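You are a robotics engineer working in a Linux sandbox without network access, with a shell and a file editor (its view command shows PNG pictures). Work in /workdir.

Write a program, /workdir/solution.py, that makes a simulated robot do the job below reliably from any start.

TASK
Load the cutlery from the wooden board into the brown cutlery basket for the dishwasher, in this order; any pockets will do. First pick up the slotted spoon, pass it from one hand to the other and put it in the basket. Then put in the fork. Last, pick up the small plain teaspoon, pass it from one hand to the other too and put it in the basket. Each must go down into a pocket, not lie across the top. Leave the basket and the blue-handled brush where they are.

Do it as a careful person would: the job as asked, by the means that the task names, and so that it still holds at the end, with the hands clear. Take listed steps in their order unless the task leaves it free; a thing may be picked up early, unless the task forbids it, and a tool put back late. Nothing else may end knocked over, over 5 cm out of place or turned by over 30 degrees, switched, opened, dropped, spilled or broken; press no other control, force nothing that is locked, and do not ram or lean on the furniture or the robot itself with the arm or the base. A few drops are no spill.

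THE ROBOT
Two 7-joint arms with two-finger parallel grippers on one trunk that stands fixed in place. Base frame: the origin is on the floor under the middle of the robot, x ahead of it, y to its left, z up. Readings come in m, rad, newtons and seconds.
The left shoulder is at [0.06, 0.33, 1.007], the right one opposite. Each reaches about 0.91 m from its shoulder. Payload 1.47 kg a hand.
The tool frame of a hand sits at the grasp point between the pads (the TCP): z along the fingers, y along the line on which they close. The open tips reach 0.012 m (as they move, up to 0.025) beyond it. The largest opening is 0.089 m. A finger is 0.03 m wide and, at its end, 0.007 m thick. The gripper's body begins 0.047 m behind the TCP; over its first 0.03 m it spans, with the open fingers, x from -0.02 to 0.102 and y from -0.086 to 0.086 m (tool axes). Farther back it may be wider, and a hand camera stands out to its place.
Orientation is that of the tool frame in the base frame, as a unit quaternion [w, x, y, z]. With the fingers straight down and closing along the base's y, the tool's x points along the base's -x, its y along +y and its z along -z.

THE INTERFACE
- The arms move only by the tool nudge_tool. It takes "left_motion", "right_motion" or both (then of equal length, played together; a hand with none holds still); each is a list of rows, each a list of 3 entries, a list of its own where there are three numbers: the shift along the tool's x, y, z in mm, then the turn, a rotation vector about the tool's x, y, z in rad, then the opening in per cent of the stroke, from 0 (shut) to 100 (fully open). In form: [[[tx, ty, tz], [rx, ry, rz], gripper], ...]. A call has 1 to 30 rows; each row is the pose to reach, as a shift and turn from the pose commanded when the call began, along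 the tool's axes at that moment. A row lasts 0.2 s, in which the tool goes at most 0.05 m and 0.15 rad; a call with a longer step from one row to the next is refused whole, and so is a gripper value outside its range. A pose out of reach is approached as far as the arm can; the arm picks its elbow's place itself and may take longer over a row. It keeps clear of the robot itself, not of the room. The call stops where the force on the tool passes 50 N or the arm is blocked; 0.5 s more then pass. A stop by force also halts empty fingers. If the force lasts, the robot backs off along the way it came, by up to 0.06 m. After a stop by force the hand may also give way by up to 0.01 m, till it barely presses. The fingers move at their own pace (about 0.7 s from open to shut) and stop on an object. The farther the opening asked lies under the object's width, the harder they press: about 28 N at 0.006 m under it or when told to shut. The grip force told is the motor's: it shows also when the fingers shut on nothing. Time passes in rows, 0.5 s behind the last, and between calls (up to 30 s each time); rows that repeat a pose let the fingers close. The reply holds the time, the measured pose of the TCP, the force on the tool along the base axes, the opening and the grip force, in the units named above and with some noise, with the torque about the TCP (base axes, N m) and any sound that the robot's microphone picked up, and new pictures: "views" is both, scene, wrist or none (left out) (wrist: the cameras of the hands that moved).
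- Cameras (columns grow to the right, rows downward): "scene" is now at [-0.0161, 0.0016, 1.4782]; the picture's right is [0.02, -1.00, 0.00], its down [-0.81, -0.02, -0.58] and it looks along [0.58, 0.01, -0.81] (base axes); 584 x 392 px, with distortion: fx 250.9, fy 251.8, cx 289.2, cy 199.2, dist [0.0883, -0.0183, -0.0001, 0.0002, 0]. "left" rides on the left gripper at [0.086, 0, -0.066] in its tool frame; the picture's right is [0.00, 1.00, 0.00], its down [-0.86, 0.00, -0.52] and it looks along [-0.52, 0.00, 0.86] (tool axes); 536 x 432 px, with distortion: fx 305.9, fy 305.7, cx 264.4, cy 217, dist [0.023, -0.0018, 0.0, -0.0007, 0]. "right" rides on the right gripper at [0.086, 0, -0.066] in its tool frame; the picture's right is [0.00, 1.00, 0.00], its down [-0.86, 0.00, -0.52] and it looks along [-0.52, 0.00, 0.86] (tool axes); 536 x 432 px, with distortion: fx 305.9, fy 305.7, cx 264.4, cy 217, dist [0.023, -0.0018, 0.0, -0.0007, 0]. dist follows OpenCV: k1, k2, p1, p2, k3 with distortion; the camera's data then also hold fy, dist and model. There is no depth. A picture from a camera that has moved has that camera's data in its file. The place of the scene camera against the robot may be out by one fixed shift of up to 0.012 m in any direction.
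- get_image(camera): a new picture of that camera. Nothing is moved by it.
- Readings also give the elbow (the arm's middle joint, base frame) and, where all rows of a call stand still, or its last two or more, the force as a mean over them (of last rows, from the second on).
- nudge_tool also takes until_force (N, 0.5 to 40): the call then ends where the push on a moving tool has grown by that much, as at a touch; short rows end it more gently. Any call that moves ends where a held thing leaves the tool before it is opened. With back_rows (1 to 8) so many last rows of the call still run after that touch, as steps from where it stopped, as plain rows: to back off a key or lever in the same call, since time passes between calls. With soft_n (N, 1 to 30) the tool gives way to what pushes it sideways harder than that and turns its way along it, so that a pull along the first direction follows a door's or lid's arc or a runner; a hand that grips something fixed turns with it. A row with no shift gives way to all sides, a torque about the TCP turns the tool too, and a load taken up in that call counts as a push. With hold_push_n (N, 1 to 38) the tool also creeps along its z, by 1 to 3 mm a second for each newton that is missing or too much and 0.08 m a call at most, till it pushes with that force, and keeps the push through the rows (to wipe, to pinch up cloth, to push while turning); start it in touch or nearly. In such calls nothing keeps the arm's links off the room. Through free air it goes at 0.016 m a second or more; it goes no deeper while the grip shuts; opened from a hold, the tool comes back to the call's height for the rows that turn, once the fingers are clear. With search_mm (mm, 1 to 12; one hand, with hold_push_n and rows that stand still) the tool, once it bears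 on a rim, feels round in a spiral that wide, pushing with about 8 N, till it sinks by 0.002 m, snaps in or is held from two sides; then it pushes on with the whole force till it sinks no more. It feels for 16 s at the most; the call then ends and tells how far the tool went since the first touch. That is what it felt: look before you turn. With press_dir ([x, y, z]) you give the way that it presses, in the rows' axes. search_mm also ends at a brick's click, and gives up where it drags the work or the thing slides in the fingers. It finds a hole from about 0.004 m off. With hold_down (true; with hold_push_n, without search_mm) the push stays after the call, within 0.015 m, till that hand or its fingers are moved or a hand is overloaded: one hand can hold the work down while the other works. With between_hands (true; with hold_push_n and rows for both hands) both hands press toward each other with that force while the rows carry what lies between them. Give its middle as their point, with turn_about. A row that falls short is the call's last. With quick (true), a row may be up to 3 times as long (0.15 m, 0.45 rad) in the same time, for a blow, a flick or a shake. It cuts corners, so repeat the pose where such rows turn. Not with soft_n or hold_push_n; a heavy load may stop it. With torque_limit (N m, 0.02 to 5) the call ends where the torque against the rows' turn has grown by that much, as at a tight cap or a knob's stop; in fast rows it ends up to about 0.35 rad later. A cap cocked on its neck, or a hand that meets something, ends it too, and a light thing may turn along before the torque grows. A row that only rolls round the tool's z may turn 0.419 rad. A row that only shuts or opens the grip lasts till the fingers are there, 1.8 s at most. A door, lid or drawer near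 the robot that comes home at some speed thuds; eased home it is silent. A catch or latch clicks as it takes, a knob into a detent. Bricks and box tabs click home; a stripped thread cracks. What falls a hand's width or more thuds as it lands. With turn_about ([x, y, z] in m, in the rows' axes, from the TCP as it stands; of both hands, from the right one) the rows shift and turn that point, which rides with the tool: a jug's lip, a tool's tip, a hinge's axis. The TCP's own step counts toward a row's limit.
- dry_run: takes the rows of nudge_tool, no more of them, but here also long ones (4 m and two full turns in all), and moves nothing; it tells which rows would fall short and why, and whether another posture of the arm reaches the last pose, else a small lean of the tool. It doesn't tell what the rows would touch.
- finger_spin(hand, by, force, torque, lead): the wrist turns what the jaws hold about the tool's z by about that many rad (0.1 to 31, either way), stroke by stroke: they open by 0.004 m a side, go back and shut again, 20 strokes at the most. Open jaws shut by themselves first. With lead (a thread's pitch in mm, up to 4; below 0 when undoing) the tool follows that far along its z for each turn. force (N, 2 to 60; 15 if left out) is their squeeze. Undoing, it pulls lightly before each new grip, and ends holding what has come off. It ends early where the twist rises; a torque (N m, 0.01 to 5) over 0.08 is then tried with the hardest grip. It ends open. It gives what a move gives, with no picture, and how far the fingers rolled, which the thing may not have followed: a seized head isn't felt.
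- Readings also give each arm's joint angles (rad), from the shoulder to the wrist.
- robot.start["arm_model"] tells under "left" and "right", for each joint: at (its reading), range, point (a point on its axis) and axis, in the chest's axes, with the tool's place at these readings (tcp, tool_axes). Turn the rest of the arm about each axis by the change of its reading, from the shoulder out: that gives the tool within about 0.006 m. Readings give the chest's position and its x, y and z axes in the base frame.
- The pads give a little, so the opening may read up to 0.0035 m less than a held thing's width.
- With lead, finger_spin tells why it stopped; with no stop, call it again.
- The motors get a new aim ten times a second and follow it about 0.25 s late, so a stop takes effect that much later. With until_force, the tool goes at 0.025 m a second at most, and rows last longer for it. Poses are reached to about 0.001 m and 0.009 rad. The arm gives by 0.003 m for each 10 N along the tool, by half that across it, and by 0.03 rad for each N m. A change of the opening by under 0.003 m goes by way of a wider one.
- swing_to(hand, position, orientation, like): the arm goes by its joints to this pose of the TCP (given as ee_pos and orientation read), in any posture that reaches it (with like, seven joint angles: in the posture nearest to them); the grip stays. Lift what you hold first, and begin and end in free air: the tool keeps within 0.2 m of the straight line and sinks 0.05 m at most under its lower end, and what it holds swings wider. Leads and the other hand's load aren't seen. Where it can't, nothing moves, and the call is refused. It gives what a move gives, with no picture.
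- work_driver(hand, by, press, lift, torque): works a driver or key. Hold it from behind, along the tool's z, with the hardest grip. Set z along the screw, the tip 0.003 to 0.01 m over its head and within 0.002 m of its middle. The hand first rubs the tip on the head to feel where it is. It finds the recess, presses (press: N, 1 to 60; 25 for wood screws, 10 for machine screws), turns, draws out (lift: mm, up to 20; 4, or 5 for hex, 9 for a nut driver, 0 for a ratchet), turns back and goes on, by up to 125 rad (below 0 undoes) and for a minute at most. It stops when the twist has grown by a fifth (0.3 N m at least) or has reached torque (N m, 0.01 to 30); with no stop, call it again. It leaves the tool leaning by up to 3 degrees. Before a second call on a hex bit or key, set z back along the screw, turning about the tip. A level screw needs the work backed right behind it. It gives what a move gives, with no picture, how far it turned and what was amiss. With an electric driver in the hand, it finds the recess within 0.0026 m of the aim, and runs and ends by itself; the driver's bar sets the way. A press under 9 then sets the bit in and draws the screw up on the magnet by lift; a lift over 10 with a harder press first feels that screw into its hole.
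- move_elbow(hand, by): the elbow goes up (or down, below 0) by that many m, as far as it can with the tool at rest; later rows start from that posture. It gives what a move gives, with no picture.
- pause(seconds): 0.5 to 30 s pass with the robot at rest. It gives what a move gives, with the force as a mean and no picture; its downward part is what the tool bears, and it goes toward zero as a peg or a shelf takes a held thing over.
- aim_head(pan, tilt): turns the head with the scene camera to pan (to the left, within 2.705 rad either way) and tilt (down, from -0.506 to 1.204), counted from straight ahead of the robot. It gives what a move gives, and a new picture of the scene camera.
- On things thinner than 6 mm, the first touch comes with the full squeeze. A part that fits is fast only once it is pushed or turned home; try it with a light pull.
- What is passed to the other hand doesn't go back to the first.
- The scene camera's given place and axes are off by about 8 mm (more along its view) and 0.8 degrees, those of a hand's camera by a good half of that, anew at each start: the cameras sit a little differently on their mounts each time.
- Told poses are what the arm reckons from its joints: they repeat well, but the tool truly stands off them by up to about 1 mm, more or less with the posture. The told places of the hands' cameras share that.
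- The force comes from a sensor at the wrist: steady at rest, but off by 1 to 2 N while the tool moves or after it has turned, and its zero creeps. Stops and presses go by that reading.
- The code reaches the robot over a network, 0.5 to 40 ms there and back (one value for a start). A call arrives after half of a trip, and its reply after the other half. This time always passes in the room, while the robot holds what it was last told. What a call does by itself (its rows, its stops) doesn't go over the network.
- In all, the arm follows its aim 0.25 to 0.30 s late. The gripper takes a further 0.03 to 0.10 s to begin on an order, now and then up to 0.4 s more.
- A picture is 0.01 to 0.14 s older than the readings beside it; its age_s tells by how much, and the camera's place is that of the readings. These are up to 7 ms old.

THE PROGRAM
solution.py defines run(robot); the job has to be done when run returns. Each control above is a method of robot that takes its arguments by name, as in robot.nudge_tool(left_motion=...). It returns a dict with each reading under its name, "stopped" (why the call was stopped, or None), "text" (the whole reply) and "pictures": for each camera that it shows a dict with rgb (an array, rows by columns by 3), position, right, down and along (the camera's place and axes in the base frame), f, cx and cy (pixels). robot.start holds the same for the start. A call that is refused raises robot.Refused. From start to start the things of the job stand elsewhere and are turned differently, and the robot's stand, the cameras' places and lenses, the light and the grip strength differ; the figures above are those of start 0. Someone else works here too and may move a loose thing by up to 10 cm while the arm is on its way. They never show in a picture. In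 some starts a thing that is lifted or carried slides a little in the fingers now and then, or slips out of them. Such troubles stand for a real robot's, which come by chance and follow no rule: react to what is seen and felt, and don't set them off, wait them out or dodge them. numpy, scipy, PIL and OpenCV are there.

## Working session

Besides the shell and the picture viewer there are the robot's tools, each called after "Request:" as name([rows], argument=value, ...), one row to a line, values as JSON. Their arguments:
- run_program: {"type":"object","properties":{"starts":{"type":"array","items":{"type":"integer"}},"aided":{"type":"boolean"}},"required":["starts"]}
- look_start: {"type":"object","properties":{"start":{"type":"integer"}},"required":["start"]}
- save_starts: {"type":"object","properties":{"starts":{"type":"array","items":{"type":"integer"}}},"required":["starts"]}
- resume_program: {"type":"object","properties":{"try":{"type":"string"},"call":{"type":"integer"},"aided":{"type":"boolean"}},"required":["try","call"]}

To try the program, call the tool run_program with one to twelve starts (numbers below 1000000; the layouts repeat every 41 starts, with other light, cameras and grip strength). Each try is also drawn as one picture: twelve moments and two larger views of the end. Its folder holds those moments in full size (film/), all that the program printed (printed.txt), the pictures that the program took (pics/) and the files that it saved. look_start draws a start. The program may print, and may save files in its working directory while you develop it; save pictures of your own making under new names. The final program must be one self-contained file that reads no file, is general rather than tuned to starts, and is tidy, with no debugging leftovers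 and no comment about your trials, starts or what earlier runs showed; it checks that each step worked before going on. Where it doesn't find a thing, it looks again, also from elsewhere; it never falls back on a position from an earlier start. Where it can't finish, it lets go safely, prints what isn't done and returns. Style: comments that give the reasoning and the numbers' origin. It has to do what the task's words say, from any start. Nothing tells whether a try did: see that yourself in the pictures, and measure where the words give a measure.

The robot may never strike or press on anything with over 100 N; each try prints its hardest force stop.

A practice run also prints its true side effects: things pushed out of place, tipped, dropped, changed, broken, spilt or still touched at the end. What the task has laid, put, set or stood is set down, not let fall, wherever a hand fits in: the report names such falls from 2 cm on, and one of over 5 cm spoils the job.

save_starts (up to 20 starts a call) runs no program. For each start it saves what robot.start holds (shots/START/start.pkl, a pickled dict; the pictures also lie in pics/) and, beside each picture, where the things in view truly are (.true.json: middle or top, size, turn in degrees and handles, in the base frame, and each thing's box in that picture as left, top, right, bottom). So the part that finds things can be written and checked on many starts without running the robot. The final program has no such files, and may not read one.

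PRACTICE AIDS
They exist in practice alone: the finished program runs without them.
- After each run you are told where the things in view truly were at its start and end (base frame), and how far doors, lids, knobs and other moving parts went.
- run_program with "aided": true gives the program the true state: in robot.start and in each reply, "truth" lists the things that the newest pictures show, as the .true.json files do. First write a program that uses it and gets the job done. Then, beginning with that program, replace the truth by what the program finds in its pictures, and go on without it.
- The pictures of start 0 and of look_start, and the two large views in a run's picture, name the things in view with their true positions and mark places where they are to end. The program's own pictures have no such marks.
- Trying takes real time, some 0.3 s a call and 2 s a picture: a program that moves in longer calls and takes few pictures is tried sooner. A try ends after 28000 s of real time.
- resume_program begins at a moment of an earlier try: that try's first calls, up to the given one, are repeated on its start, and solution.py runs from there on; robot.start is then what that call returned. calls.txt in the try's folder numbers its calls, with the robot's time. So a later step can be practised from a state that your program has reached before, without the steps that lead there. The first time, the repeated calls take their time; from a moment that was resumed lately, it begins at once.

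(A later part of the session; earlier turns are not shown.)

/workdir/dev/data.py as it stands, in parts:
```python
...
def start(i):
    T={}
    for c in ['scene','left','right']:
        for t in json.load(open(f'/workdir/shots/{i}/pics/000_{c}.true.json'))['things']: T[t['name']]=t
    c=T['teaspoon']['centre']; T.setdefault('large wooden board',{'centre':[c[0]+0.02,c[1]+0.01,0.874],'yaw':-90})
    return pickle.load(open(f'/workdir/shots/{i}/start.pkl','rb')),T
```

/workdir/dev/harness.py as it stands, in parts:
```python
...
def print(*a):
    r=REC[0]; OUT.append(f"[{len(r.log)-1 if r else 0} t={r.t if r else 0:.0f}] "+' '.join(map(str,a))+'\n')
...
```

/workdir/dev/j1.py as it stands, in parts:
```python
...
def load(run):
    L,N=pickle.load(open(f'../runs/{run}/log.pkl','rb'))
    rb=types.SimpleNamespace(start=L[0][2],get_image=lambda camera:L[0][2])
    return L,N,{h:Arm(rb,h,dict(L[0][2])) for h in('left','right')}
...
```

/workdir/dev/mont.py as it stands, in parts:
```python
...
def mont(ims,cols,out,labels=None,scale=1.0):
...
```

```bash
cd /workdir && cat dev/sum.py dev/show.py dev/j1.py dev/sl.py dev/mont.py dev/data.py dev/t3.py dev/t4.py dev/t5.py dev/b1.py dev/b2.py; ls runs; python3 dev/sum.py 009 | cut -c1-200 | head -80
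```

```text
import itertools,sys,glob,re
# compact view of runs: setbacks and key numbers
for pat in sys.argv[1:]:
  for d in sorted(glob.glob(f'/workdir/runs/{pat}_start*'),key=lambda s:int(s.split('start')[-1])):
    try: L=open(d+'/out.txt').read().splitlines()
    except FileNotFoundError: L=open(d+'/printed.txt').read().splitlines()
    errs=[max(map(abs,eval(e)[:2])) for l in L if 'views 2' in l for e in re.findall(r'err (\[[^\]]*\])',l)]
    g=[re.sub(r'\.0|side/lean/cant |place |play 0.018| cpu.*','',l.split('choose_grip ')[1]).replace('right','R').replace('left','L').replace(' ','') for l in L if 'choose_grip' in l]
    print(d.split('/')[-1],L[-1] if L else '','maxerr',max(errs,default=None),' '.join(k for k,_ in itertools.groupby(g)))
    last=None
    for l in L[:-1]:
        if '  . ' in l or l.startswith(' ') or not l: continue
        m=l.split('] ',1)[-1]
        if m==last: print(' '+l.split(' ')[0][1:],end='')
        else: print(('\n' if last else '')+'     ',l[:170],end='')
        last=m
    if last: print()
import pickle,sys,numpy as np
L=pickle.load(open(f'/workdir/runs/{sys.argv[1]}/log.pkl','rb'))[0]
a,b=int(sys.argv[2]),int(sys.argv[3]); name=sys.argv[4] if len(sys.argv)>4 else None
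for i,(n,kw,r) in enumerate(L):
    if not a<=i<=b: continue
    h='left' if 'left_motion' in kw or kw.get('hand')=='left' else 'right'
    s=f"{i} {n[:5]} "+str({k:(len(v) if k.endswith('motion') else v) for k,v in kw.items()})
    if 't' in r: s+=f" t={r['t']} p={r[h+'_ee_pos']} w={r[h+'_grip_width']} g={r[h+'_grasp_force']} F={r[h+'_wrist_force']} q={np.round(r[h+'_joint angles'],1).tolist()}"
    ex={k[:60]:str(v)[:150] for k,v in r.items() if 'joints allow' not in k and not k.startswith(('stopped in','left_','right_','chest','head','t','pictures','arm_model')) and v is not None}
    if ex: s+=' '+str(ex)
    if name: s+=' '+str([(t['centre'],t['yaw'],t['tilt']) for t in r.get('truth',[]) if t['name'].startswith(name)])
    print(s)
from t4 import *
import sys,types
def load(run):
    L,N=pickle.load(open(f'../runs/{run}/log.pkl','rb'))
    rb=types.SimpleNamespace(start=L[0][2],get_image=lambda camera:L[0][2])
    return L,N,{h:Arm(rb,h,dict(L[0][2])) for h in('left','right')}
if __name__=='__main__':
  L,N,A=load(sys.argv[1]); h=sys.argv[2]; a,b=int(sys.argv[3]),int(sys.argv[4])
  for i,(n,kw,r) in enumerate(L):
    if a<=i<=b and (len(kw.get(h+'_motion',[]))>5 or kw.get('hand')==h) and 't' in r:
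        P=toolpose(r,h); e,w,bend,roll=A[h].posture(P)[:4]
        print(i,n[:5],len(kw.get(h+'_motion',[])),np.round(P[:3,3],2),'z',np.round(P[:3,2],1),'q',np.round(r[h+'_joint angles'],1),'de',np.round(r[h+'_elbow']-e,2),round(bend,1),round(roll,1))
import pickle,sys,glob,numpy as np
# list every hold: hand, duration, path length, openings, how it ended
for pat in sys.argv[1:]:
 for d in sorted(glob.glob(f'/workdir/runs/{pat}*')):
  L=pickle.load(open(d+'/log.pkl','rb'))[0]; out=[]
  for h in('left','right'):
    cur=None
    for i,(n,kw,r) in enumerate(L):
        if 't' not in r: continue
        w=r[h+'_grip_width']; asked=kw[h+'_motion'][-1][2] if n=='nudge_tool' and h+'_motion' in kw else None
        if cur is None:
            if asked==0 and w>0.001: cur=dict(i=i,t=r['t'],w=[w],g=[r[h+'_grasp_force']],tp=r['t'])
        elif asked or w<0.001:
            out.append((cur['i'],f"{h[0]}{cur['i']} w{cur['w'][0]*1000:.0f}>{cur['w'][-1]*1000:.1f} g{np.median(cur['g']):.0f} "+(f"ok{r['t']-cur['t']:.0f}s" if asked else f"SLIP@{i} {cur['tp']-cur['t']:.0f}-{r['t']-cur['t']:.0f}s {(r['stopped'] or '')[8:18]}"))); cur=None
        else: cur['w'].append(w); cur['g'].append(r[h+'_grasp_force']); cur['tp']=r['t']
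  if out: print(d.split('/')[-1],' | '.join(s for _,s in sorted(out)))
import sys,cv2,numpy as np,os
def mont(ims,cols,out,labels=None,scale=1.0):
    ims=[cv2.imread(i) if isinstance(i,str) else i.copy() for i in ims]
    ims=[cv2.cvtColor(i,cv2.COLOR_GRAY2BGR) if i.ndim==2 else i for i in ims]
    if scale!=1: ims=[cv2.resize(i,None,fx=scale,fy=scale,interpolation=cv2.INTER_AREA if scale<1 else cv2.INTER_CUBIC) for i in ims]
    h=max(i.shape[0] for i in ims); w=max(i.shape[1] for i in ims)
    rows=(len(ims)+cols-1)//cols
    M=np.zeros((rows*h,cols*w,3),np.uint8)
    for k,i in enumerate(ims):
        if labels: cv2.putText(i,str(labels[k]),(3,14),0,0.5,(0,0,255),1)
        M[k//cols*h:k//cols*h+i.shape[0],k%cols*w:k%cols*w+i.shape[1]]=i
    cv2.imwrite(out,M)
if __name__=='__main__':
    fs=sys.argv[3:]
    mont(fs,int(sys.argv[1]),'/workdir/tmp/m.png',[os.path.basename(f)[:-4] for f in fs],float(sys.argv[2]))
import json,pickle,numpy as np
def start(i):
    T={}
    for c in ['scene','left','right']:
        for t in json.load(open(f'/workdir/shots/{i}/pics/000_{c}.true.json'))['things']: T[t['name']]=t
    c=T['teaspoon']['centre']; T.setdefault('large wooden board',{'centre':[c[0]+0.02,c[1]+0.01,0.874],'yaw':-90})
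    return pickle.load(open(f'/workdir/shots/{i}/start.pkl','rb')),T
from sol import *
from data import start
from mont import mont
import time
def campose(d):
    P=shift(d['position']); P[:3,:3]=Rotation.from_matrix(np.column_stack([d['right'],d['down'],d['along']])).as_matrix(); return P
def draw(p,outl,pose,im=None,col=(255,0,0)):
    im=np.ascontiguousarray(p.data['rgb']).copy() if im is None else im
    for l in outl(apply(inv(pose),p.pose[:3,3])): cv2.polylines(im,[np.int32(16*p.project(apply(pose,l)))],False,col,1,cv2.LINE_AA,4)
    return im
def ev(e):
    im=cv2.cvtColor(np.uint8(np.nan_to_num(e)*255),cv2.COLOR_GRAY2BGR); im[np.isnan(e)]=(90,30,0); return im
if __name__=='__main__':
  ims=[]
  for i in range(20):
    s,T=start(i)
    B=shift([*T['large wooden board']['centre'][:2],0.88])@turn(Z*np.pi/2); K=shift([*T['cutlery basket']['centre'][:2],1.001])@turn(Z*(T['cutlery basket']['yaw']+90)*DEG)
    d=s['pictures']['scene']; p=Picture(d,campose(d),colour_cast(d['rgb']))
    t0=time.time()
    b,sb=find_box(p,p.wood(),BOARD_HALF,0.88,0.012,np.array([0.6,0.1]),0.9)
    k,sk=find_box(p,p.basket(),BASKET_FOOT_HALF,1.001,0.133,np.array([0.6,0.1]),0.9)
    e=lambda a,b: (np.round((a-b)[:3,3]*1000).tolist(),round(wrap(2*(yaw_of(a[:,0])-yaw_of(b[:,0])))/2/DEG,1))
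    print(i,np.round(colour_cast(d['rgb']),2),'board',*e(b,B),round(sb,2),'basket',*e(k,K),round(sk,2),round(time.time()-t0,2))
    if i in(0,4,8,10,12,18): ims+=[ev(p.wood()),ev(p.basket())]
  mont(ims,4,'../tmp/m.png',scale=0.6)
from t3 import *
import pickle
np.set_printoptions(suppress=True,linewidth=200)
def toolpose(r,h):
    w,x,y,z=r[h+'_orientation']; P=shift(r[h+'_ee_pos']); P[:3,:3]=Rotation.from_quat([x,y,z,w]).as_matrix(); return P
def vec(P): return np.r_[P[:3,3]*1000,turn_of(P)/DEG].round(1)
if __name__=='__main__':
  L=pickle.load(open('../runs/005_start4/log.pkl','rb')); cal=pickle.load(open('cal4.pkl','rb'))
  rd={}
  for t,r in L:
    rd.update(r)
    for h in ('left','right'):
        if h in r['pictures'] and rd[h+'_grip_width']>0.088 and t in('cal','teaspoon','fork','slotted spoon'):
            d=r['pictures'][h]; C=inv(toolpose(rd,h))@campose(d); Ct=C@shift(cal[h][:3])@turn(cal[h][3:6])
            p=Picture(d,C,np.ones(3))
            P,sc=fit(finger_outline,np.eye(4),[(p,p.dark())],(0.01,0.01,0.01,0.003,0.003,0.003),reach=40)
            Cf=inv(P)@C
            # error at a point 0.1 beyond the tcp
            e=apply(Cf@inv(Ct),[[0,0,0.025],[-0.05,0,0.1]])-[[0,0,0.025],[-0.05,0,0.1]]
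            print(h,vec(C),vec(Cf),round(sc,2),rd[h+'_ee_pos'],rd[h+'_orientation'],d['age_s'],'t' in r)
from t4 import *
import sys
def hide(p,tool,op):
    for box in hand_boxes(op)[:4]:
        p.hidden|=p.covered_by(apply(tool,list(itertools.product(*box.T))),2)
if __name__=='__main__':
 for i in range(20):
    s,T=start(i)
    B=shift([*T['large wooden board']['centre'][:2],0.88])@turn(Z*np.pi/2); K=shift([*T['cutlery basket']['centre'][:2],1.001])@turn(Z*(T['cutlery basket']['yaw']+90)*DEG)
    for h in('right',):
        d=s['pictures'][h]; tool=toolpose(s,h); C=inv(tool)@campose(d)
        p=Picture(d,C,np.ones(3)); P,sc=fit(finger_outline,np.eye(4),[(p,p.dark())],(0.01,0.01,0.01,0.003,0.003,0.003),reach=40)
        if sc<0.6: continue
        p=Picture(d,tool@inv(P)@C,colour_cast(d['rgb'])); hide(p,tool,STROKE)
        e=p.steel(B,K); line=''
        for pc in PIECES:
            t=T[pc.name]; tr=shift([*t['centre'][:2],0.88])@turn(Z*t['yaw']*DEG)@shift(-X*pc.length/2)
            vis=np.isfinite(sample(e,p.project(apply(tr,pc.points))[None])).mean()
            t0=time.time(); F=list(find_piece(pc,[(p,e)],B[:3,3]+0.008*Z,0.35))
            good=flip=other=junk=0
            for a,_,P2 in F:
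                m=apply(P2,pc.middle)
                if norm(m-apply(tr,pc.middle))<0.03:
                    if norm(turn_of(inv(tr)@P2))<0.3: good=max(good,a)
                    else: flip=max(flip,a)
                elif any(norm(m-T[q.name]['centre'])<0.04 for q in PIECES): other=max(other,a)
                else: junk=max(junk,a)
            line+=f" | {pc.name[:4]} v{vis:.1f} good {good:.2f} flip {flip:.2f} oth {other:.2f} junk {junk:.2f}"
        print(i,h[0],line,round(time.time()-t0,1))
from j1 import *
from scipy.optimize import least_squares
ims=[]
for s in (0,1,2,5,6,8,9,10):
    L,N,A=load(f'009_start{s}'); _,T=start(s)
    K=shift([*T['cutlery basket']['centre'][:2],1.001])@turn(Z*(T['cutlery basket']['yaw']+90)*DEG)
    for n in N:
        if n[0]=='basket':
            d,pose,hid,cast=n[2]; p=Picture(d,pose,cast); p.hidden=hid
            im=draw(p,BASKET.outline,K,col=(0,255,0)); draw(p,BASKET.outline,n[3],im)
            if len(ims)<8: ims+=[im[...,::-1],ev(p.basket())]
            print(s,np.round(cast,2),round(agreement(BASKET.outline,K,p,p.basket()),2))
            break
mont(ims,4,'../tmp/m.png',scale=0.9)
from j1 import *
def sides(p,e,P,half,z=0):
    out=[]
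    for ax in(0,1):
        for sg in(1,-1):
            t=np.linspace(-0.85,0.85,60)*half[1-ax]; o=np.arange(-0.02,0.02,0.0004)
            G=np.zeros((60,len(o),3)); G[...,ax]=sg*(half[ax]+o); G[...,1-ax]=t[:,None]
            v=sample(e,p.project(apply(P,G))); g=v[:,:-8]-v[:,8:]; ok=np.isfinite(g).all(1)&(np.nan_to_num(g).max(1)>0.3)
            out.append(np.median(o[4:-4][g[ok].argmax(1)])*1000 if ok.sum()>10 else np.nan)
    return np.round(out,1)
for s in (0,1,2,4,5,6,7,9,10):
    L,N,A=load(f'009_start{s}'); _,T=start(s)
    K=shift([*T['cutlery basket']['centre'][:2],1.001])@turn(Z*(T['cutlery basket']['yaw']+90)*DEG)
    B=shift([*T['large wooden board']['centre'][:2],0.88])@turn(Z*np.pi/2)
    n=[n for n in N if n[0]=='basket'][0]; d,pose,hid,cast=n[2]; p=Picture(d,pose,cast); p.hidden=hid
    k=sides(p,p.basket(),K,BASKET.half)
    n=[n for n in N if n[0]=='pieces'][0]; d,pose,hid,cast=n[2][0]; p=Picture(d,pose,cast); p.hidden=hid
    b=sides(p,p.wood(),B,BOARD.half)
    print(s,'basket',k,k.reshape(2,2).mean(1),'board',b,b.reshape(2,2).mean(1))
print(T['cutlery basket'],T['large wooden board'])
002_start0
003_start11
004_start0
005_start4
006_start0
006_start11
007_start0
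007_start1
007_start2
007_start3
007_start5
007_start6
007_start7
007_start8
008_start0
008_start3
009_start0
009_start1
009_start10
009_start2
009_start4
009_start5
009_start6
009_start7
009_start8
009_start9
009_start0 [42 t=86] END cpu 13 maxerr 2 R096[0,0,0]
      [28 t=73] slotted spoon: the left hand fell short of its goal 31 34 37 38 39 40 41
      [41 t=85] gave up on the slotted spoon
      [42 t=86] Traceback (most recent call last):
      <run_path>.Setback: the left hand fell short of its goal
009_start1 [85 t=161] END cpu 41 maxerr 1 R096[180,12,0]
      [24 t=58] slotted spoon: the fingers came down on something
      [30 t=64] slotted spoon: it is not where it was
      [39 t=87] slotted spoon: the fingers came down on something 48 57 66 75 84
      [84 t=157] gave up on the slotted spoon
009_start2 [75 t=177] END cpu 20 maxerr 1 R096[0,0,0] L0.15[0,-12,0]
      [43 t=113] slotted spoon: the basket is not where it was
      [55 t=148] fork: the left hand fell short of its goal 59 63 67 71 72 73 74
      [74 t=173] gave up on the fork
      [75 t=177] Traceback (most recent call last):
      <run_path>.Setback: the left hand fell short of its goal
009_start4 [232 t=694] END cpu 336 maxerr 2 R096[0,0,0] L0.15[180,0,0] R072[0,0,0] L0.115[0,-12,0] L024[180,-12,0]
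      [24 t=58] slotted spoon: the fingers came down on something
      [58 t=138] fork: the fingers came down on something 70 82 94 106 115 124
      [162 t=358] teaspoon: it slipped out of the left hand
      [177 t=414] teaspoon: the fingers came down on something 186 195 204 213 222 231
      [231 t=688] gave up on the teaspoon
009_start5 [98 t=255] END cpu 29 maxerr 2 R096[0,-12,0] R096[180,12,0] R096[0,-12,0] L0.15[180,12,0] R072[0,0,0]
      [25 t=66] slotted spoon: the right hand shut on nothing
      [53 t=144] slotted spoon: the basket is not where it was
      [71 t=191] fork: the basket is not where it was
      [97 t=252] teaspoon: the basket is not where it was
009_start6 [88 t=162] END cpu 33 maxerr 1 R096[0,0,0]
      [24 t=57] slotted spoon: the fingers came down on something 33 42 51 60 69 78 87
      [87 t=158] gave up on the slotted spoon
009_start7 [76 t=188] END cpu 21 maxerr 2 R096[0,0,0] L0.15[0,-12,0]
      [55 t=153] fork: the left hand fell short of its goal 60 64 68 72 73 74 75
      [75 t=183] gave up on the fork
      [76 t=188] Traceback (most recent call last):
      <run_path>.Setback: the left hand fell short of its goal
009_start8 [17 t=40] END cpu 2 maxerr None 
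      [16 t=37] the basket is not where it was
009_start9 [104 t=256] END cpu 25 maxerr 2 R096[0,0,0] L0.15[180,12,0] R072[0,0,0]
      [72 t=180] teaspoon: it slipped out of the right hand
009_start10 [256 t=720] END cpu 317 maxerr 2 R096[0,0,0] L0.15[0,0,0] R0.15[0,-12,0] R0.15[180,12,0] R0.15[0,-12,0] R072[0,0,0] L024[180,-12,0] L024[180,0,0] L024[180,0,22]play009 L0.115[180,25,10]pla
      [27 t=61] slotted spoon: it slipped out of the right hand
      [68 t=166] fork: it slipped out of the left hand
      [85 t=210] fork: it slipped out of the right hand 103
      [139 t=348] teaspoon: stopped in row 10 (right hand): the arm was blocked (forearm on something outside); the commanded pose is now the measured one
      [140 t=351] teaspoon: it slipped out of the right hand
      [164 t=410] teaspoon: it slipped out of the left hand
      [193 t=490] teaspoon: it is not where it was 217 243 249 255
      [255 t=716] gave up on the teaspoon
```

```bash
cd /workdir && grep -n -E "^\[(5[5-9]|6[0-9]|7[0-9]|8[0-5]) " runs/009_start10/out.txt | cut -c1-260; python3 dev/show.py 009_start10 64 69 fork | cut -c1-420; python3 dev/show.py 009_start10 82 86 fork | cut -c1-420;  python3 dev/show.py 009_start10 100 104 fork | cut -c1-420
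```

```text
22:[58 t=138]   . find_box [499, 392, 999] yaw 89.6 seen 0.77 cpu=0.1
23:[58 t=138]   . measure_basket  cpu=0.3
24:[58 t=138]   . put_in {'slotted spoon': 2} cpu=0.5
25:[58 t=138]   . choose_grip left place 0.15 side/lean/cant [0.0, 0.0, 0.0] play 0.018 cpu=6.7
26:[62 t=152]   . note_pieces views 2 | fork [589, 5, 889] yaw -160 pitch -0 roll 1 err [2, 1, -1] 0 tilt 0 cpu=2.1
27:[65 t=159]   . touch left hit=True left [0, 0, 7] w=40.8 cpu=0.0
28:[66 t=160]   . take left fork w=23.1 at [528, -18, 906] cpu=0.0
29:[68 t=166] fork: it slipped out of the left hand
30:[75 t=180]   . note_pieces views 1 | teas [533, -220, 887] yaw 0 pitch -0 roll -0 err [-2, 0, 0] 0 tilt 0 | fork [584, -49, 887] yaw -95 pitch 0 roll -0 err [-2, 1, -3] 0 tilt 0 cpu=1.7
31:[75 t=180]   . choose_grip right place 0.15 side/lean/cant [0.0, -12.0, 0.0] play 0.018 cpu=4.8
32:[79 t=194]   . note_pieces views 2 | fork [587, -48, 888] yaw -95 pitch 0 roll 0 err [1, 2, -2] 0 tilt 0 cpu=1.9
33:[82 t=203]   . touch right hit=True left [0, 1, 7] w=40.4 cpu=0.0
34:[83 t=205]   . take right fork w=22.0 at [582, -108, 908] cpu=0.0
35:[85 t=210] fork: it slipped out of the right hand
64 nudge {'left_motion': 1} t=156.8 p=[0.5292, -0.0172, 0.9187] w=0.0408 g=0.0 F=[-0.3, -0.1, 0.4] q=[0.6, 0.4, 0.1, 1.6, -0.0, 1.1, -2.1] [([0.587, 0.004, 0.89], -160.0, 0)]
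65 nudge {'left_motion': 8, 'until_force': 3} t=158.8 p=[0.5288, -0.0178, 0.9047] w=0.0408 g=0.5 F=[-0.1, 0.4, 0.8] q=[0.6, 0.4, 0.1, 1.7, -0.0, 1.1, -2.1] {'stopped': "stopped in row 7 (left hand): the force on the tool changed by as much as was asked; the commanded pose now lies on the row's line, as far along as th"} [([0.587, 0.004, 0.89], -160.0, 0)]
66 nudge {'left_motion': 5} t=160.3 p=[0.5284, -0.0177, 0.9058] w=0.0231 g=27.9 F=[-0.2, 0.5, 0.4] q=[0.6, 0.4, 0.1, 1.6, -0.0, 1.1, -2.1] [([0.587, 0.004, 0.89], -160.0, 0)]
67 nudge {'left_motion': 1} t=161.2 p=[0.5287, -0.0171, 0.9359] w=0.0231 g=28.1 F=[0.0, 0.1, -0.5] q=[0.6, 0.4, 0.1, 1.6, -0.0, 1.1, -2.1] [([0.587, 0.004, 0.92], -160.0, 0)]
68 nudge {'left_motion': 19} t=166.4 p=[0.5566, -0.0438, 1.0488] w=0.0 g=18.5 F=[0.7, 0.8, -0.9] q=[0.3, 0.1, 0.2, 2.0, 1.6, 0.8, -2.1] {'stopped': 'stopped in row 18 (left hand): the held thing left the tool; the commanded pose is now the measured one'} [([0.586, -0.05, 0.89], -95.0, 0)]
69 nudge {'left_motion': 2} t=167.5 p=[0.5567, -0.0441, 1.0502] w=0.0179 g=0.0 F=[0.5, 0.6, -0.1] q=[0.3, 0.1, 0.2, 2.0, 1.6, 0.8, -2.1] [([0.586, -0.05, 0.89], -95.0, 0)]
82 nudge {'right_motion': 7, 'until_force': 3} t=203.2 p=[0.5827, -0.1071, 0.9067] w=0.0404 g=0.1 F=[0.0, 0.2, 0.5] q=[0.3, 0.3, 0.1, 1.8, 0.2, 0.9, 1.9] {'stopped': "stopped in row 7 (right hand): the force on the tool changed by as much as was asked; the commanded pose now lies on the row's line, as far along as t"} [([0.586, -0.05, 0.89], -95.0, 0)]
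83 nudge {'right_motion': 5} t=204.7 p=[0.5823, -0.1076, 0.9078] w=0.022 g=27.7 F=[0.1, 0.0, 0.0] q=[0.3, 0.3, 0.0, 1.8, 0.2, 0.9, 1.9] [([0.587, -0.05, 0.89], -94.0, 0)]
84 nudge {'right_motion': 1} t=205.4 p=[0.5818, -0.1077, 0.9371] w=0.022 g=28.2 F=[0.0, 0.0, -0.9] q=[0.3, 0.3, 0.0, 1.8, 0.2, 1.0, 1.9] [([0.586, -0.051, 0.919], -94.0, 0)]
85 nudge {'right_motion': 21} t=209.9 p=[0.5474, -0.0387, 1.0458] w=0.0 g=22.6 F=[0.4, 1.5, -1.5] q=[0.3, -0.1, 0.3, 2.2, -1.6, 0.5, 2.2] {'stopped': 'stopped in row 19 (right hand): the held thing left the tool; the commanded pose is now the measured one'} [([0.549, -0.035, 0.89], -71.0, 0)]
86 nudge {'left_motion': 2} t=211.0 p=[0.2804, 0.5295, 1.2091] w=0.036 g=0.0 F=[0.3, 0.4, -0.4] q=[-0.4, -0.5, -0.2, 1.8, -0.1, 1.8, -0.6] [([0.549, -0.035, 0.89], -71.0, 0)]
100 nudge {'right_motion': 7, 'until_force': 3} t=251.0 p=[0.5677, -0.0894, 0.9067] w=0.0408 g=0.0 F=[0.0, -0.1, 0.5] q=[0.6, 0.4, -0.3, 1.8, 0.4, 1.0, 1.4] {'stopped': "stopped in row 7 (right hand): the force on the tool changed by as much as was asked; the commanded pose now lies on the row's line, as far along as t"} [([0.549, -0.035, 0.89], -71.0, 0)]
101 nudge {'right_motion': 5} t=252.5 p=[0.5675, -0.0893, 0.9077] w=0.022 g=28.4 F=[0.0, 0.0, 0.5] q=[0.6, 0.4, -0.3, 1.8, 0.3, 1.0, 1.4] [([0.549, -0.035, 0.89], -71.0, 1)]
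102 nudge {'right_motion': 1} t=253.4 p=[0.5672, -0.0904, 0.9379] w=0.022 g=27.5 F=[0.2, 0.0, -0.4] q=[0.6, 0.3, -0.3, 1.7, 0.3, 1.1, 1.4] [([0.549, -0.036, 0.92], -71.0, 1)]
103 nudge {'right_motion': 19} t=257.7 p=[0.5446, -0.0333, 1.0434] w=0.0 g=18.0 F=[-1.0, 1.8, -1.0] q=[0.7, -0.1, -0.0, 2.2, -1.6, 0.6, 2.1] {'stopped': 'stopped in row 18 (right hand): the held thing left the tool; the commanded pose is now the measured one'} [([0.606, -0.02, 0.881], -61.0, 174)]
104 nudge {'right_motion': 2} t=258.8 p=[0.5457, -0.0354, 1.0445] w=0.0179 g=0.0 F=[-0.3, 1.5, -1.0] q=[0.7, -0.1, -0.0, 2.2, -1.6, 0.6, 2.1] [([0.606, -0.02, 0.881], -61.0, 174)]
```

```bash
cd /workdir && cat dev/base0.py | head -50; python3 dev/sl.py 007 008 009 | cut -c1-400; python3 dev/show.py 009_start7 50 56 fork | cut -c1-330; python3 -c "
import pickle
s=pickle.load(open('shots/0/start.pkl','rb')); print(s['arm_model'])"
```

```text
import numpy as np, pickle, cv2
from scipy.spatial.transform import Rotation as Rot

def quat2R(q): return Rot.from_quat([q[1],q[2],q[3],q[0]]).as_matrix()
def R2quat(R):
    q=Rot.from_matrix(R).as_quat(); return [float(q[3]),float(q[0]),float(q[1]),float(q[2])]
def down(yaw, lean=0.0):
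    c,s=np.cos(yaw),np.sin(yaw)
    R=np.array([[c,s,0],[s,-c,0],[0,0,-1.0]])
    return R@Rot.from_rotvec([0,lean,0]).as_matrix()
class Bot:
    def __init__(s,robot):
        s.r=robot; s.last=dict(robot.start); s.grip={'left':100,'right':100}; s.log=[]
    def take(s,rep,tag=''):
        s.last.update(rep); s.log.append((tag,rep)); return rep
    def pose(s,h): return np.array(s.last[h+'_ee_pos']),quat2R(s.last[h+'_orientation'])
    def move(s,h,p,R=None,grip=None,step=0.04,turn=0.13,tag='',hold=0,**kw):
        p0,R0=s.pose(h)
        if R is None: R=R0
        if grip is not None: s.grip[h]=grip
        d=R0.T@(np.array(p)-p0); rv=Rot.from_matrix(R0.T@R).as_rotvec()
        n=int(max(1,np.ceil(np.linalg.norm(d)/step),np.ceil(np.linalg.norm(rv)/turn)))
        n=min(n,30-hold)
        rows=[[(d*1000*k/n).tolist(),(rv*k/n).tolist(),s.grip[h]] for k in list(range(1,n+1))+[n]*hold]
        rep=s.take(s.r.nudge_tool(**{h+'_motion':rows},**kw),tag)
        p1,R1=s.pose(h)
        print(tag,h,'t',rep['t'],'err mm',np.round((p1-p)*1000,1),'rad',np.round(Rot.from_matrix(R.T@R1).as_rotvec(),3),'stop',rep['stopped'],'F',rep[h+'_wrist_force'],'w',rep[h+'_grip_width'])
        return rep
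    def swing(s,h,p,R,like=None,tag=''):
        kw={} if like is None else {'like':[float(a) for a in like]}
        rep=s.take(s.r.swing_to(hand=h,position=[float(a) for a in p],orientation=R2quat(R),**kw),tag)
        p1,R1=s.pose(h)
        print('swing',tag,h,'t',rep['t'],'err mm',np.round((p1-p)*1000,1),'rad',np.round(Rot.from_matrix(R.T@R1).as_rotvec(),3),'stop',rep['stopped'],rep[h+'_joint angles'])
        return rep
    def pic(s,c,tag=''):
        return s.take(s.r.get_image(camera=c),tag)
    def save(s): pickle.dump(s.log,open('log.pkl','wb'))
def truth(rep):
    return {t['name']:t for t in rep['truth']} if isinstance(rep['truth'],list) else rep['truth']
50 nudge {'left_motion': 7, 'until_force': 3} t=132.8 p=[0.506, 0.0525, 0.9069] w=0.0404 g=0.0 F=[-0.2, 0.2, 0.8] q=[0.2, 0.2, 0.4, 2.1, -0.3, 0.7, -2.4] {'stopped': "stopped in row 6 (left hand): the force on the tool changed by as much as was asked; the commanded pose now lies on the row's line, as far along as th"} [([0.562, 
51 nudge {'left_motion': 5} t=134.3 p=[0.5056, 0.0524, 0.9078] w=0.022 g=28.5 F=[0.2, 0.2, -0.1] q=[0.2, 0.1, 0.4, 2.1, -0.3, 0.7, -2.4] [([0.562, 0.052, 0.89], 179.0, 0)]
52 nudge {'left_motion': 1} t=135.1 p=[0.5049, 0.0531, 0.9372] w=0.022 g=27.8 F=[0.1, 0.2, -0.5] q=[0.2, 0.1, 0.4, 2.1, -0.2, 0.8, -2.4] [([0.561, 0.052, 0.919], 179.0, 0)]
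53 nudge {'left_motion': 28} t=142.0 p=[0.4798, -0.4106, 1.0442] w=0.022 g=28.1 F=[4.1, 1.5, 2.9] q=[1.2, 0.9, -0.1, 1.0, -1.4, 0.4, 1.6] [([0.489, -0.418, 0.986], -35.0, 84)]
54 nudge {'left_motion': 30} t=148.9 p=[0.5217, 0.0294, 1.1192] w=0.022 g=28.3 F=[-2.1, 1.9, -1.4] q=[1.2, -0.2, -0.6, 2.1, -3.0, -0.0, -0.5] [([0.55, -0.006, 1.157], 120.0, 59)]
55 nudge {'left_motion': 27} t=153.0 p=[0.5455, 0.2984, 1.204] w=0.022 g=27.8 F=[-4.3, -1.4, -3.4] q=[1.3, -0.7, -1.1, 1.8, -3.1, -0.5, -3.0] {'left hand out of reach, approached as far as the arm can': 'row 18 (row 18: joint 5, 7 at its end (1 is at the shoulder); short by 0.005 m and 0.035 rad)'} [([0.537, 0.257, 1.162], 53.0,
56 nudge {'right_motion': 2} t=154.2 p=[0.2814, -0.5304, 1.2053] w=0.046 g=0.1 F=[-0.4, -0.1, -0.1] q=[0.4, -0.7, -0.6, 1.8, -0.4, 1.9, -0.2] [([0.536, 0.257, 1.162], 53.0, 80)]
{'left': {'at': [0.33214, 0.11641, 0.29287, 1.25105, -0.03334, 1.77605, -2.52497], 'range': [[-3.05433, 3.05433], [-2.02458, 2.05949], [-3.05433, 3.05433], [-0.05236, 3.15905], [-3.05433, 3.05433], [-1.65806, 3.10669], [-3.05433, 3.05433]], 'point': [[0.06, 0.33, 0.0], [0.06, 0.33, 0.0], [0.0922, 0.3189, 0.291], [0.1344, 0.2883, 0.2852], [0.3963, 0.1061, 0.4318], [0.3963, 0.1061, 0.4318], [0.4585, 0.0619, 0.335]], 'axis': [[0.0, 0.0, -1.0], [0.3261, 0.9453, 0.0], [-0.1097, 0.0379, -0.9932], [0.5833, 0.8115, -0.0335], [-0.7985, 0.5654, -0.2068], [0.5781, 0.816, -0.0009], [-0.0019, 0.0025, 1.0]], 'slides': [False, False, False, False, False, False, False], 'tcp': [0.4588, 0.0615, 0.1852], 'tool_axes': [[-1.0, -0.0003, -0.0019], [-0.0003, 1.0, -0.0025], [0.0019, -0.0025, -1.0]]}, 'right': {'at': [1.29765, -0.63303, -0.44471, 1.58755, -0.30281, 2.11831, -2.37243], 'range': [[-3.05433, 3.05433], [-2.02458, 2.05949], [-3.05433, 3.05433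], [-0.05236, 3.15905], [-3.05433, 3.05433], [-1.65806, 3.10669], [-3.05433, 3.05433]], 'point': [[0.06, -0.33, 0.0], [0.06, -0.33, 0.0], [0.0132, -0.4969, 0.2362], [0.0453, -0.4662, 0.2643], [0.2437, -0.3061, 0.5057], [0.2437, -0.3061, 0.5057], [0.2983, -0.2532, 0.4087]], 'axis': [[0.0, 0.0, 1.0], [-0.9629, 0.2697, 0.0], [-0.1596, -0.5697, 0.8062], [-0.7757, 0.5775, 0.2545], [0.6131, 0.5942, 0.5206], [-0.6959, 0.7181, 0.0], [0.0, 0.0, -1.0]], 'slides': [False, False, False, False, False, False, False], 'tcp': [0.2983, -0.2532, 0.2589], 'tool_axes': [[-1.0, -0.0005, 0.0], [-0.0005, 1.0, 0.0], [0.0, 0.0, -1.0]]}}Traceback (most recent call last):
  File "/workdir/dev/sl.py", line 8, in <module>
    for i,(n,kw,r) in enumerate(L):
          ^^^^^^^^
ValueError: too many values to unpack (expected 3)
```

```bash
cd /workdir && python3 - <<'E'
import pickle,sys,cv2,numpy as np
sys.path.insert(0,'dev')
from mont import mont
ims=[];lab=[]
for run in ('009_start5','009_start9','009_start10'):
    L,N=pickle.load(open(f'runs/{run}/log.pkl','rb'))
    rd={}
    for i,(n,kw,r) in enumerate(L):
        rd.update(r)
        if n=='get_image' and kw['camera']!='scene' and 0.001<rd[kw['camera']+'_grip_width']<0.03:
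            ims.append(np.ascontiguousarray(r['pictures'][kw['camera']]['rgb'][...,::-1])); lab.append(f'{run} {i}')
mont(ims,3,'tmp/m.png',lab,0.9); print(lab)
E
```

```text
['009_start5 47', '009_start5 65', '009_start5 91', '009_start9 37', '009_start9 55', '009_start9 97', '009_start10 52', '009_start10 121']
```

View /workdir/tmp/m.png

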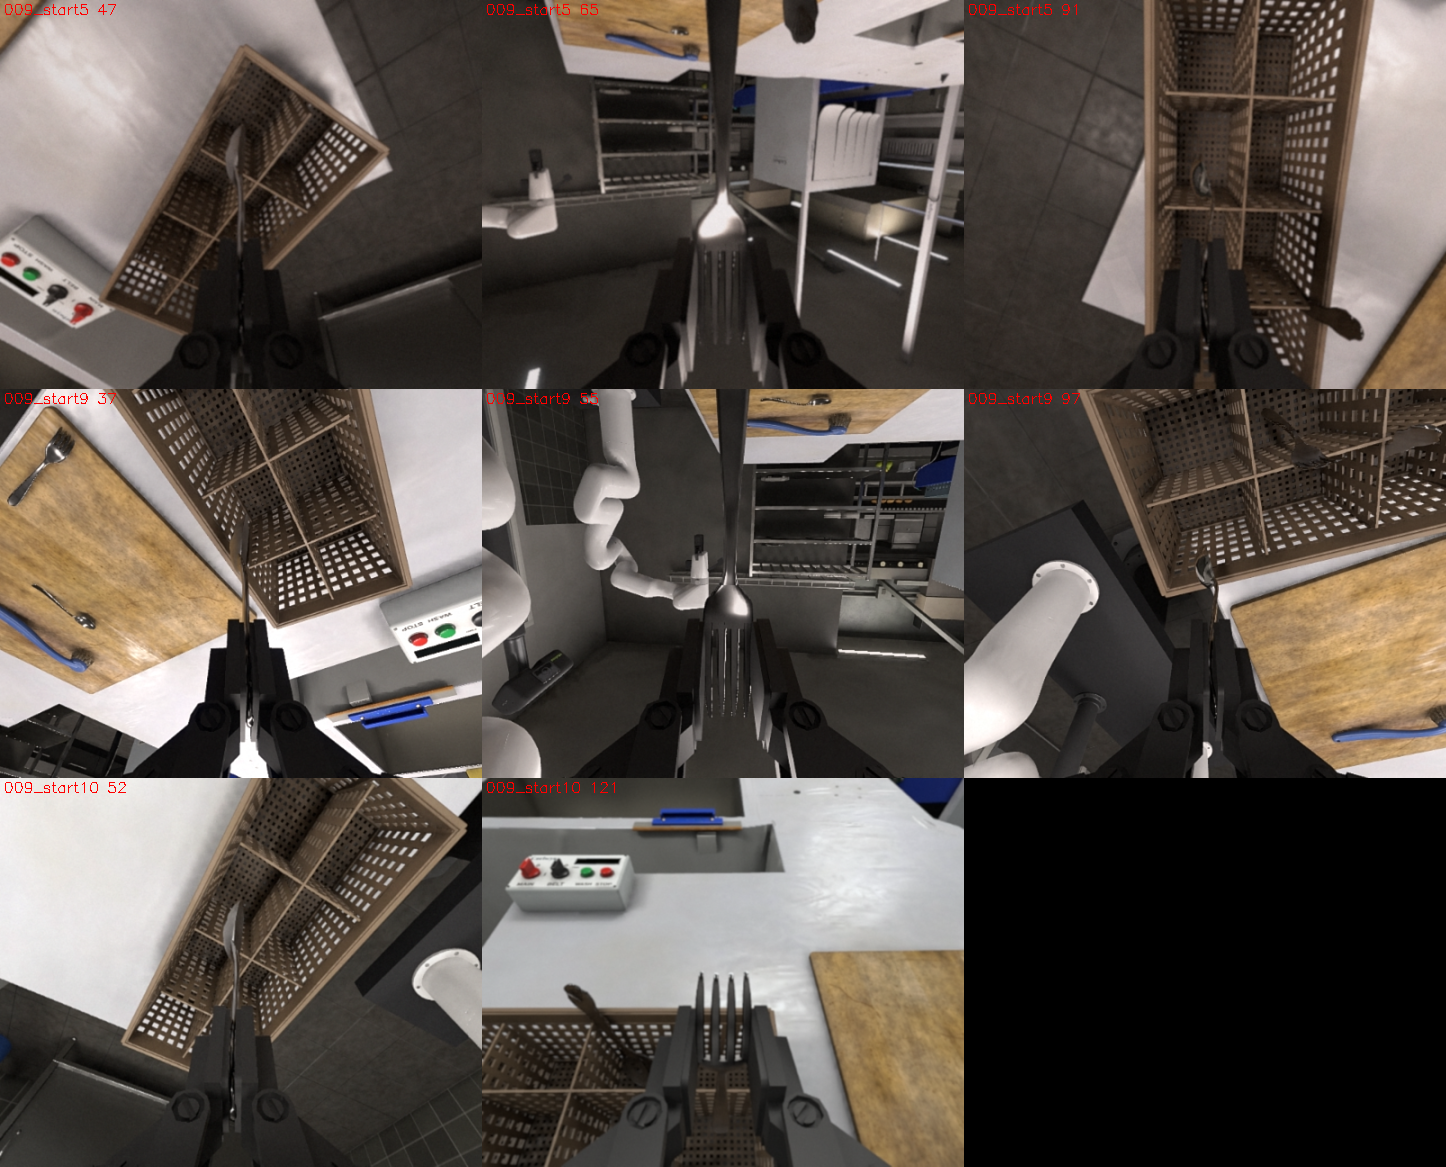

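```bash
cd /workdir && cat > dev/sl.py <<'E'
import pickle,sys,glob,numpy as np
from scipy.spatial.transform import Rotation
# list every hold: hand, duration, drift of the true centre in the tool frame, how it ended
def tp(r,h):
    w,x,y,z=r[h+'_orientation']; return np.array(r[h+'_ee_pos']),Rotation.from_quat([x,y,z,w]).as_matrix()
only='-d' in sys.argv
for pat in [a for a in sys.argv[1:] if a!='-d']:
 for d in sorted(glob.glob(f'/workdir/runs/{pat}*')):
  L=pickle.load(open(d+'/log.pkl','rb')); L=L[0] if isinstance(L,tuple) else L; out=[]
  for h in('left','right'):
    cur=None
    for i,(n,kw,r) in enumerate(L):
        if 't' not in r or h+'_grip_width' not in r: continue
        w=r[h+'_grip_width']; asked=kw[h+'_motion'][-1][2] if n=='nudge_tool' and h+'_motion' in kw else None
        p,R=tp(r,h); T={t['name']:(np.array(t['centre'])-p)@R for t in r.get('truth',[]) if t['name'] in('fork','teaspoon','slotted spoon')}
        if cur is None:
            if asked==0 and w>0.001:
                nm=min(T,key=lambda k:np.linalg.norm(T[k])) if T else '?'
                cur=dict(i=i,t=r['t'],w=[w],tp=r['t'],n=nm,c=[T[nm]] if T else [],g=[r[h+'_grasp_force']])
        elif asked or w<0.001:
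            dr=np.round((cur['c'][-1]-cur['c'][0])*1000).astype(int) if cur['c'] else np.zeros(3)
            if not only or not asked or abs(dr).max()>3:
              out.append((cur['i'],f"{h[0]}{cur['i']}{cur['n'][0]} w{cur['w'][0]*1000:.0f}>{cur['w'][-1]*1000:.0f} "+(f"DRIFT{dr} " if abs(dr).max()>3 else '')+(f"gmin{min(cur['g']):.0f} " if min(cur['g'])<15 else '')+(f"ok{r['t']-cur['t']:.0f}s" if asked else f"SLIP@{i} {cur['tp']-cur['t']:.0f}-{r['t']-cur['t']:.0f}s")))
            cur=None
        else:
            cur['w'].append(w); cur['tp']=r['t']; cur['g'].append(r[h+'_grasp_force'])
            if cur['n'] in T: cur['c'].append(T[cur['n']])
  if out: print(d.split('/')[-1],' | '.join(s for _,s in sorted(out)))
E
python3 dev/sl.py 007 008 009 | cut -c1-500
```

```text
007_start0 r8s w11>11 ok14s
007_start1 r8s w10>10 ok16s | l18s w3>3 ok17s | l37f w22>22 SLIP@40 1-4s | l50f w3>3 DRIFT[-12   0  15] ok16s | r67t w7>7 ok14s | l77t w4>4 ok16s
007_start2 r8s w11>11 SLIP@10 0-1s | r21s w11>11 ok18s | l32s w3>3 ok16s | l51f w22>22 ok15s | r68t w7>6 ok14s | l78t w4>4 ok16s
007_start3 r8s w11>10 ok22s | l19s w3>3 ok15s
007_start5 r8s w11>11 ok20s | l19s w3>3 ok17s | l38f w22>22 ok18s | r56t w6>6 ok14s | l66t w4>4 ok15s
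007_start6 r8s w11>11 ok18s | l19s w3>3 ok14s | l38f w22>22 ok16s | r55t w7>7 ok14s | l65t w4>4 ok14s
007_start7 r9s w11>10 DRIFT[-4  0  2] ok20s | l20s w3>3 DRIFT[-3  0  6] ok16s | l40f w22>22 SLIP@43 1-4s | l53f w22>22 ok16s | r70t w6>6 ok15s | l80t w4>4 ok15s
007_start8 r8s w11>11 ok12s | l18s w3>3 ok16s | l37f w22>22 ok15s | r54t w7>6 ok12s | l64t w4>4 ok16s
008_start3 r21s w11>11 ok23s | l27s w3>3 DRIFT[0 1 4] ok20s | r47f w23>23 ok19s | r67t w7>7 DRIFT[-4  0 15] gmin0 SLIP@69 1-3s | r81t w7>7 ok18s | l86t w4>4 SLIP@90 6-12s | l106t w28>28 ok18s
009_start10 r25s w11>11 DRIFT[-7  0 30] gmin0 SLIP@27 1-2s | r41s w11>10 DRIFT[-4 -1  1] ok16s | l46s w3>3 ok22s | l66f w23>23 SLIP@68 1-6s | r83f w22>22 SLIP@85 1-5s | r101f w22>22 SLIP@103 1-5s | r117f w23>23 ok17s | r137t w6>5 DRIFT[ 5  6 65] gmin0 SLIP@140 4-7s | r154t w6>7 ok15s | l159t w4>4 SLIP@164 9-14s
009_start2 r25s w11>11 ok21s | l31s w3>3 ok24s
009_start4 r34s w11>11 ok18s | l39s w3>3 DRIFT[ 0 -1  6] ok24s | l134f w22>22 ok18s | r153t w6>6 ok15s | l158t w4>4 SLIP@162 7-12s
009_start5 r35s w11>11 ok22s | l41s w3>3 ok25s | l61f w22>22 ok20s | r80t w6>6 ok15s | l85t w4>4 ok23s
009_start7 r25s w11>10 ok22s | l31s w3>3 ok23s
009_start9 r25s w11>10 ok21s | l31s w3>3 ok24s | l51f w22>22 ok20s | r70t w6>6 DRIFT[-8  1 30] gmin1 SLIP@72 1-2s | r86t w6>6 ok15s | l91t w4>4 ok22s
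```

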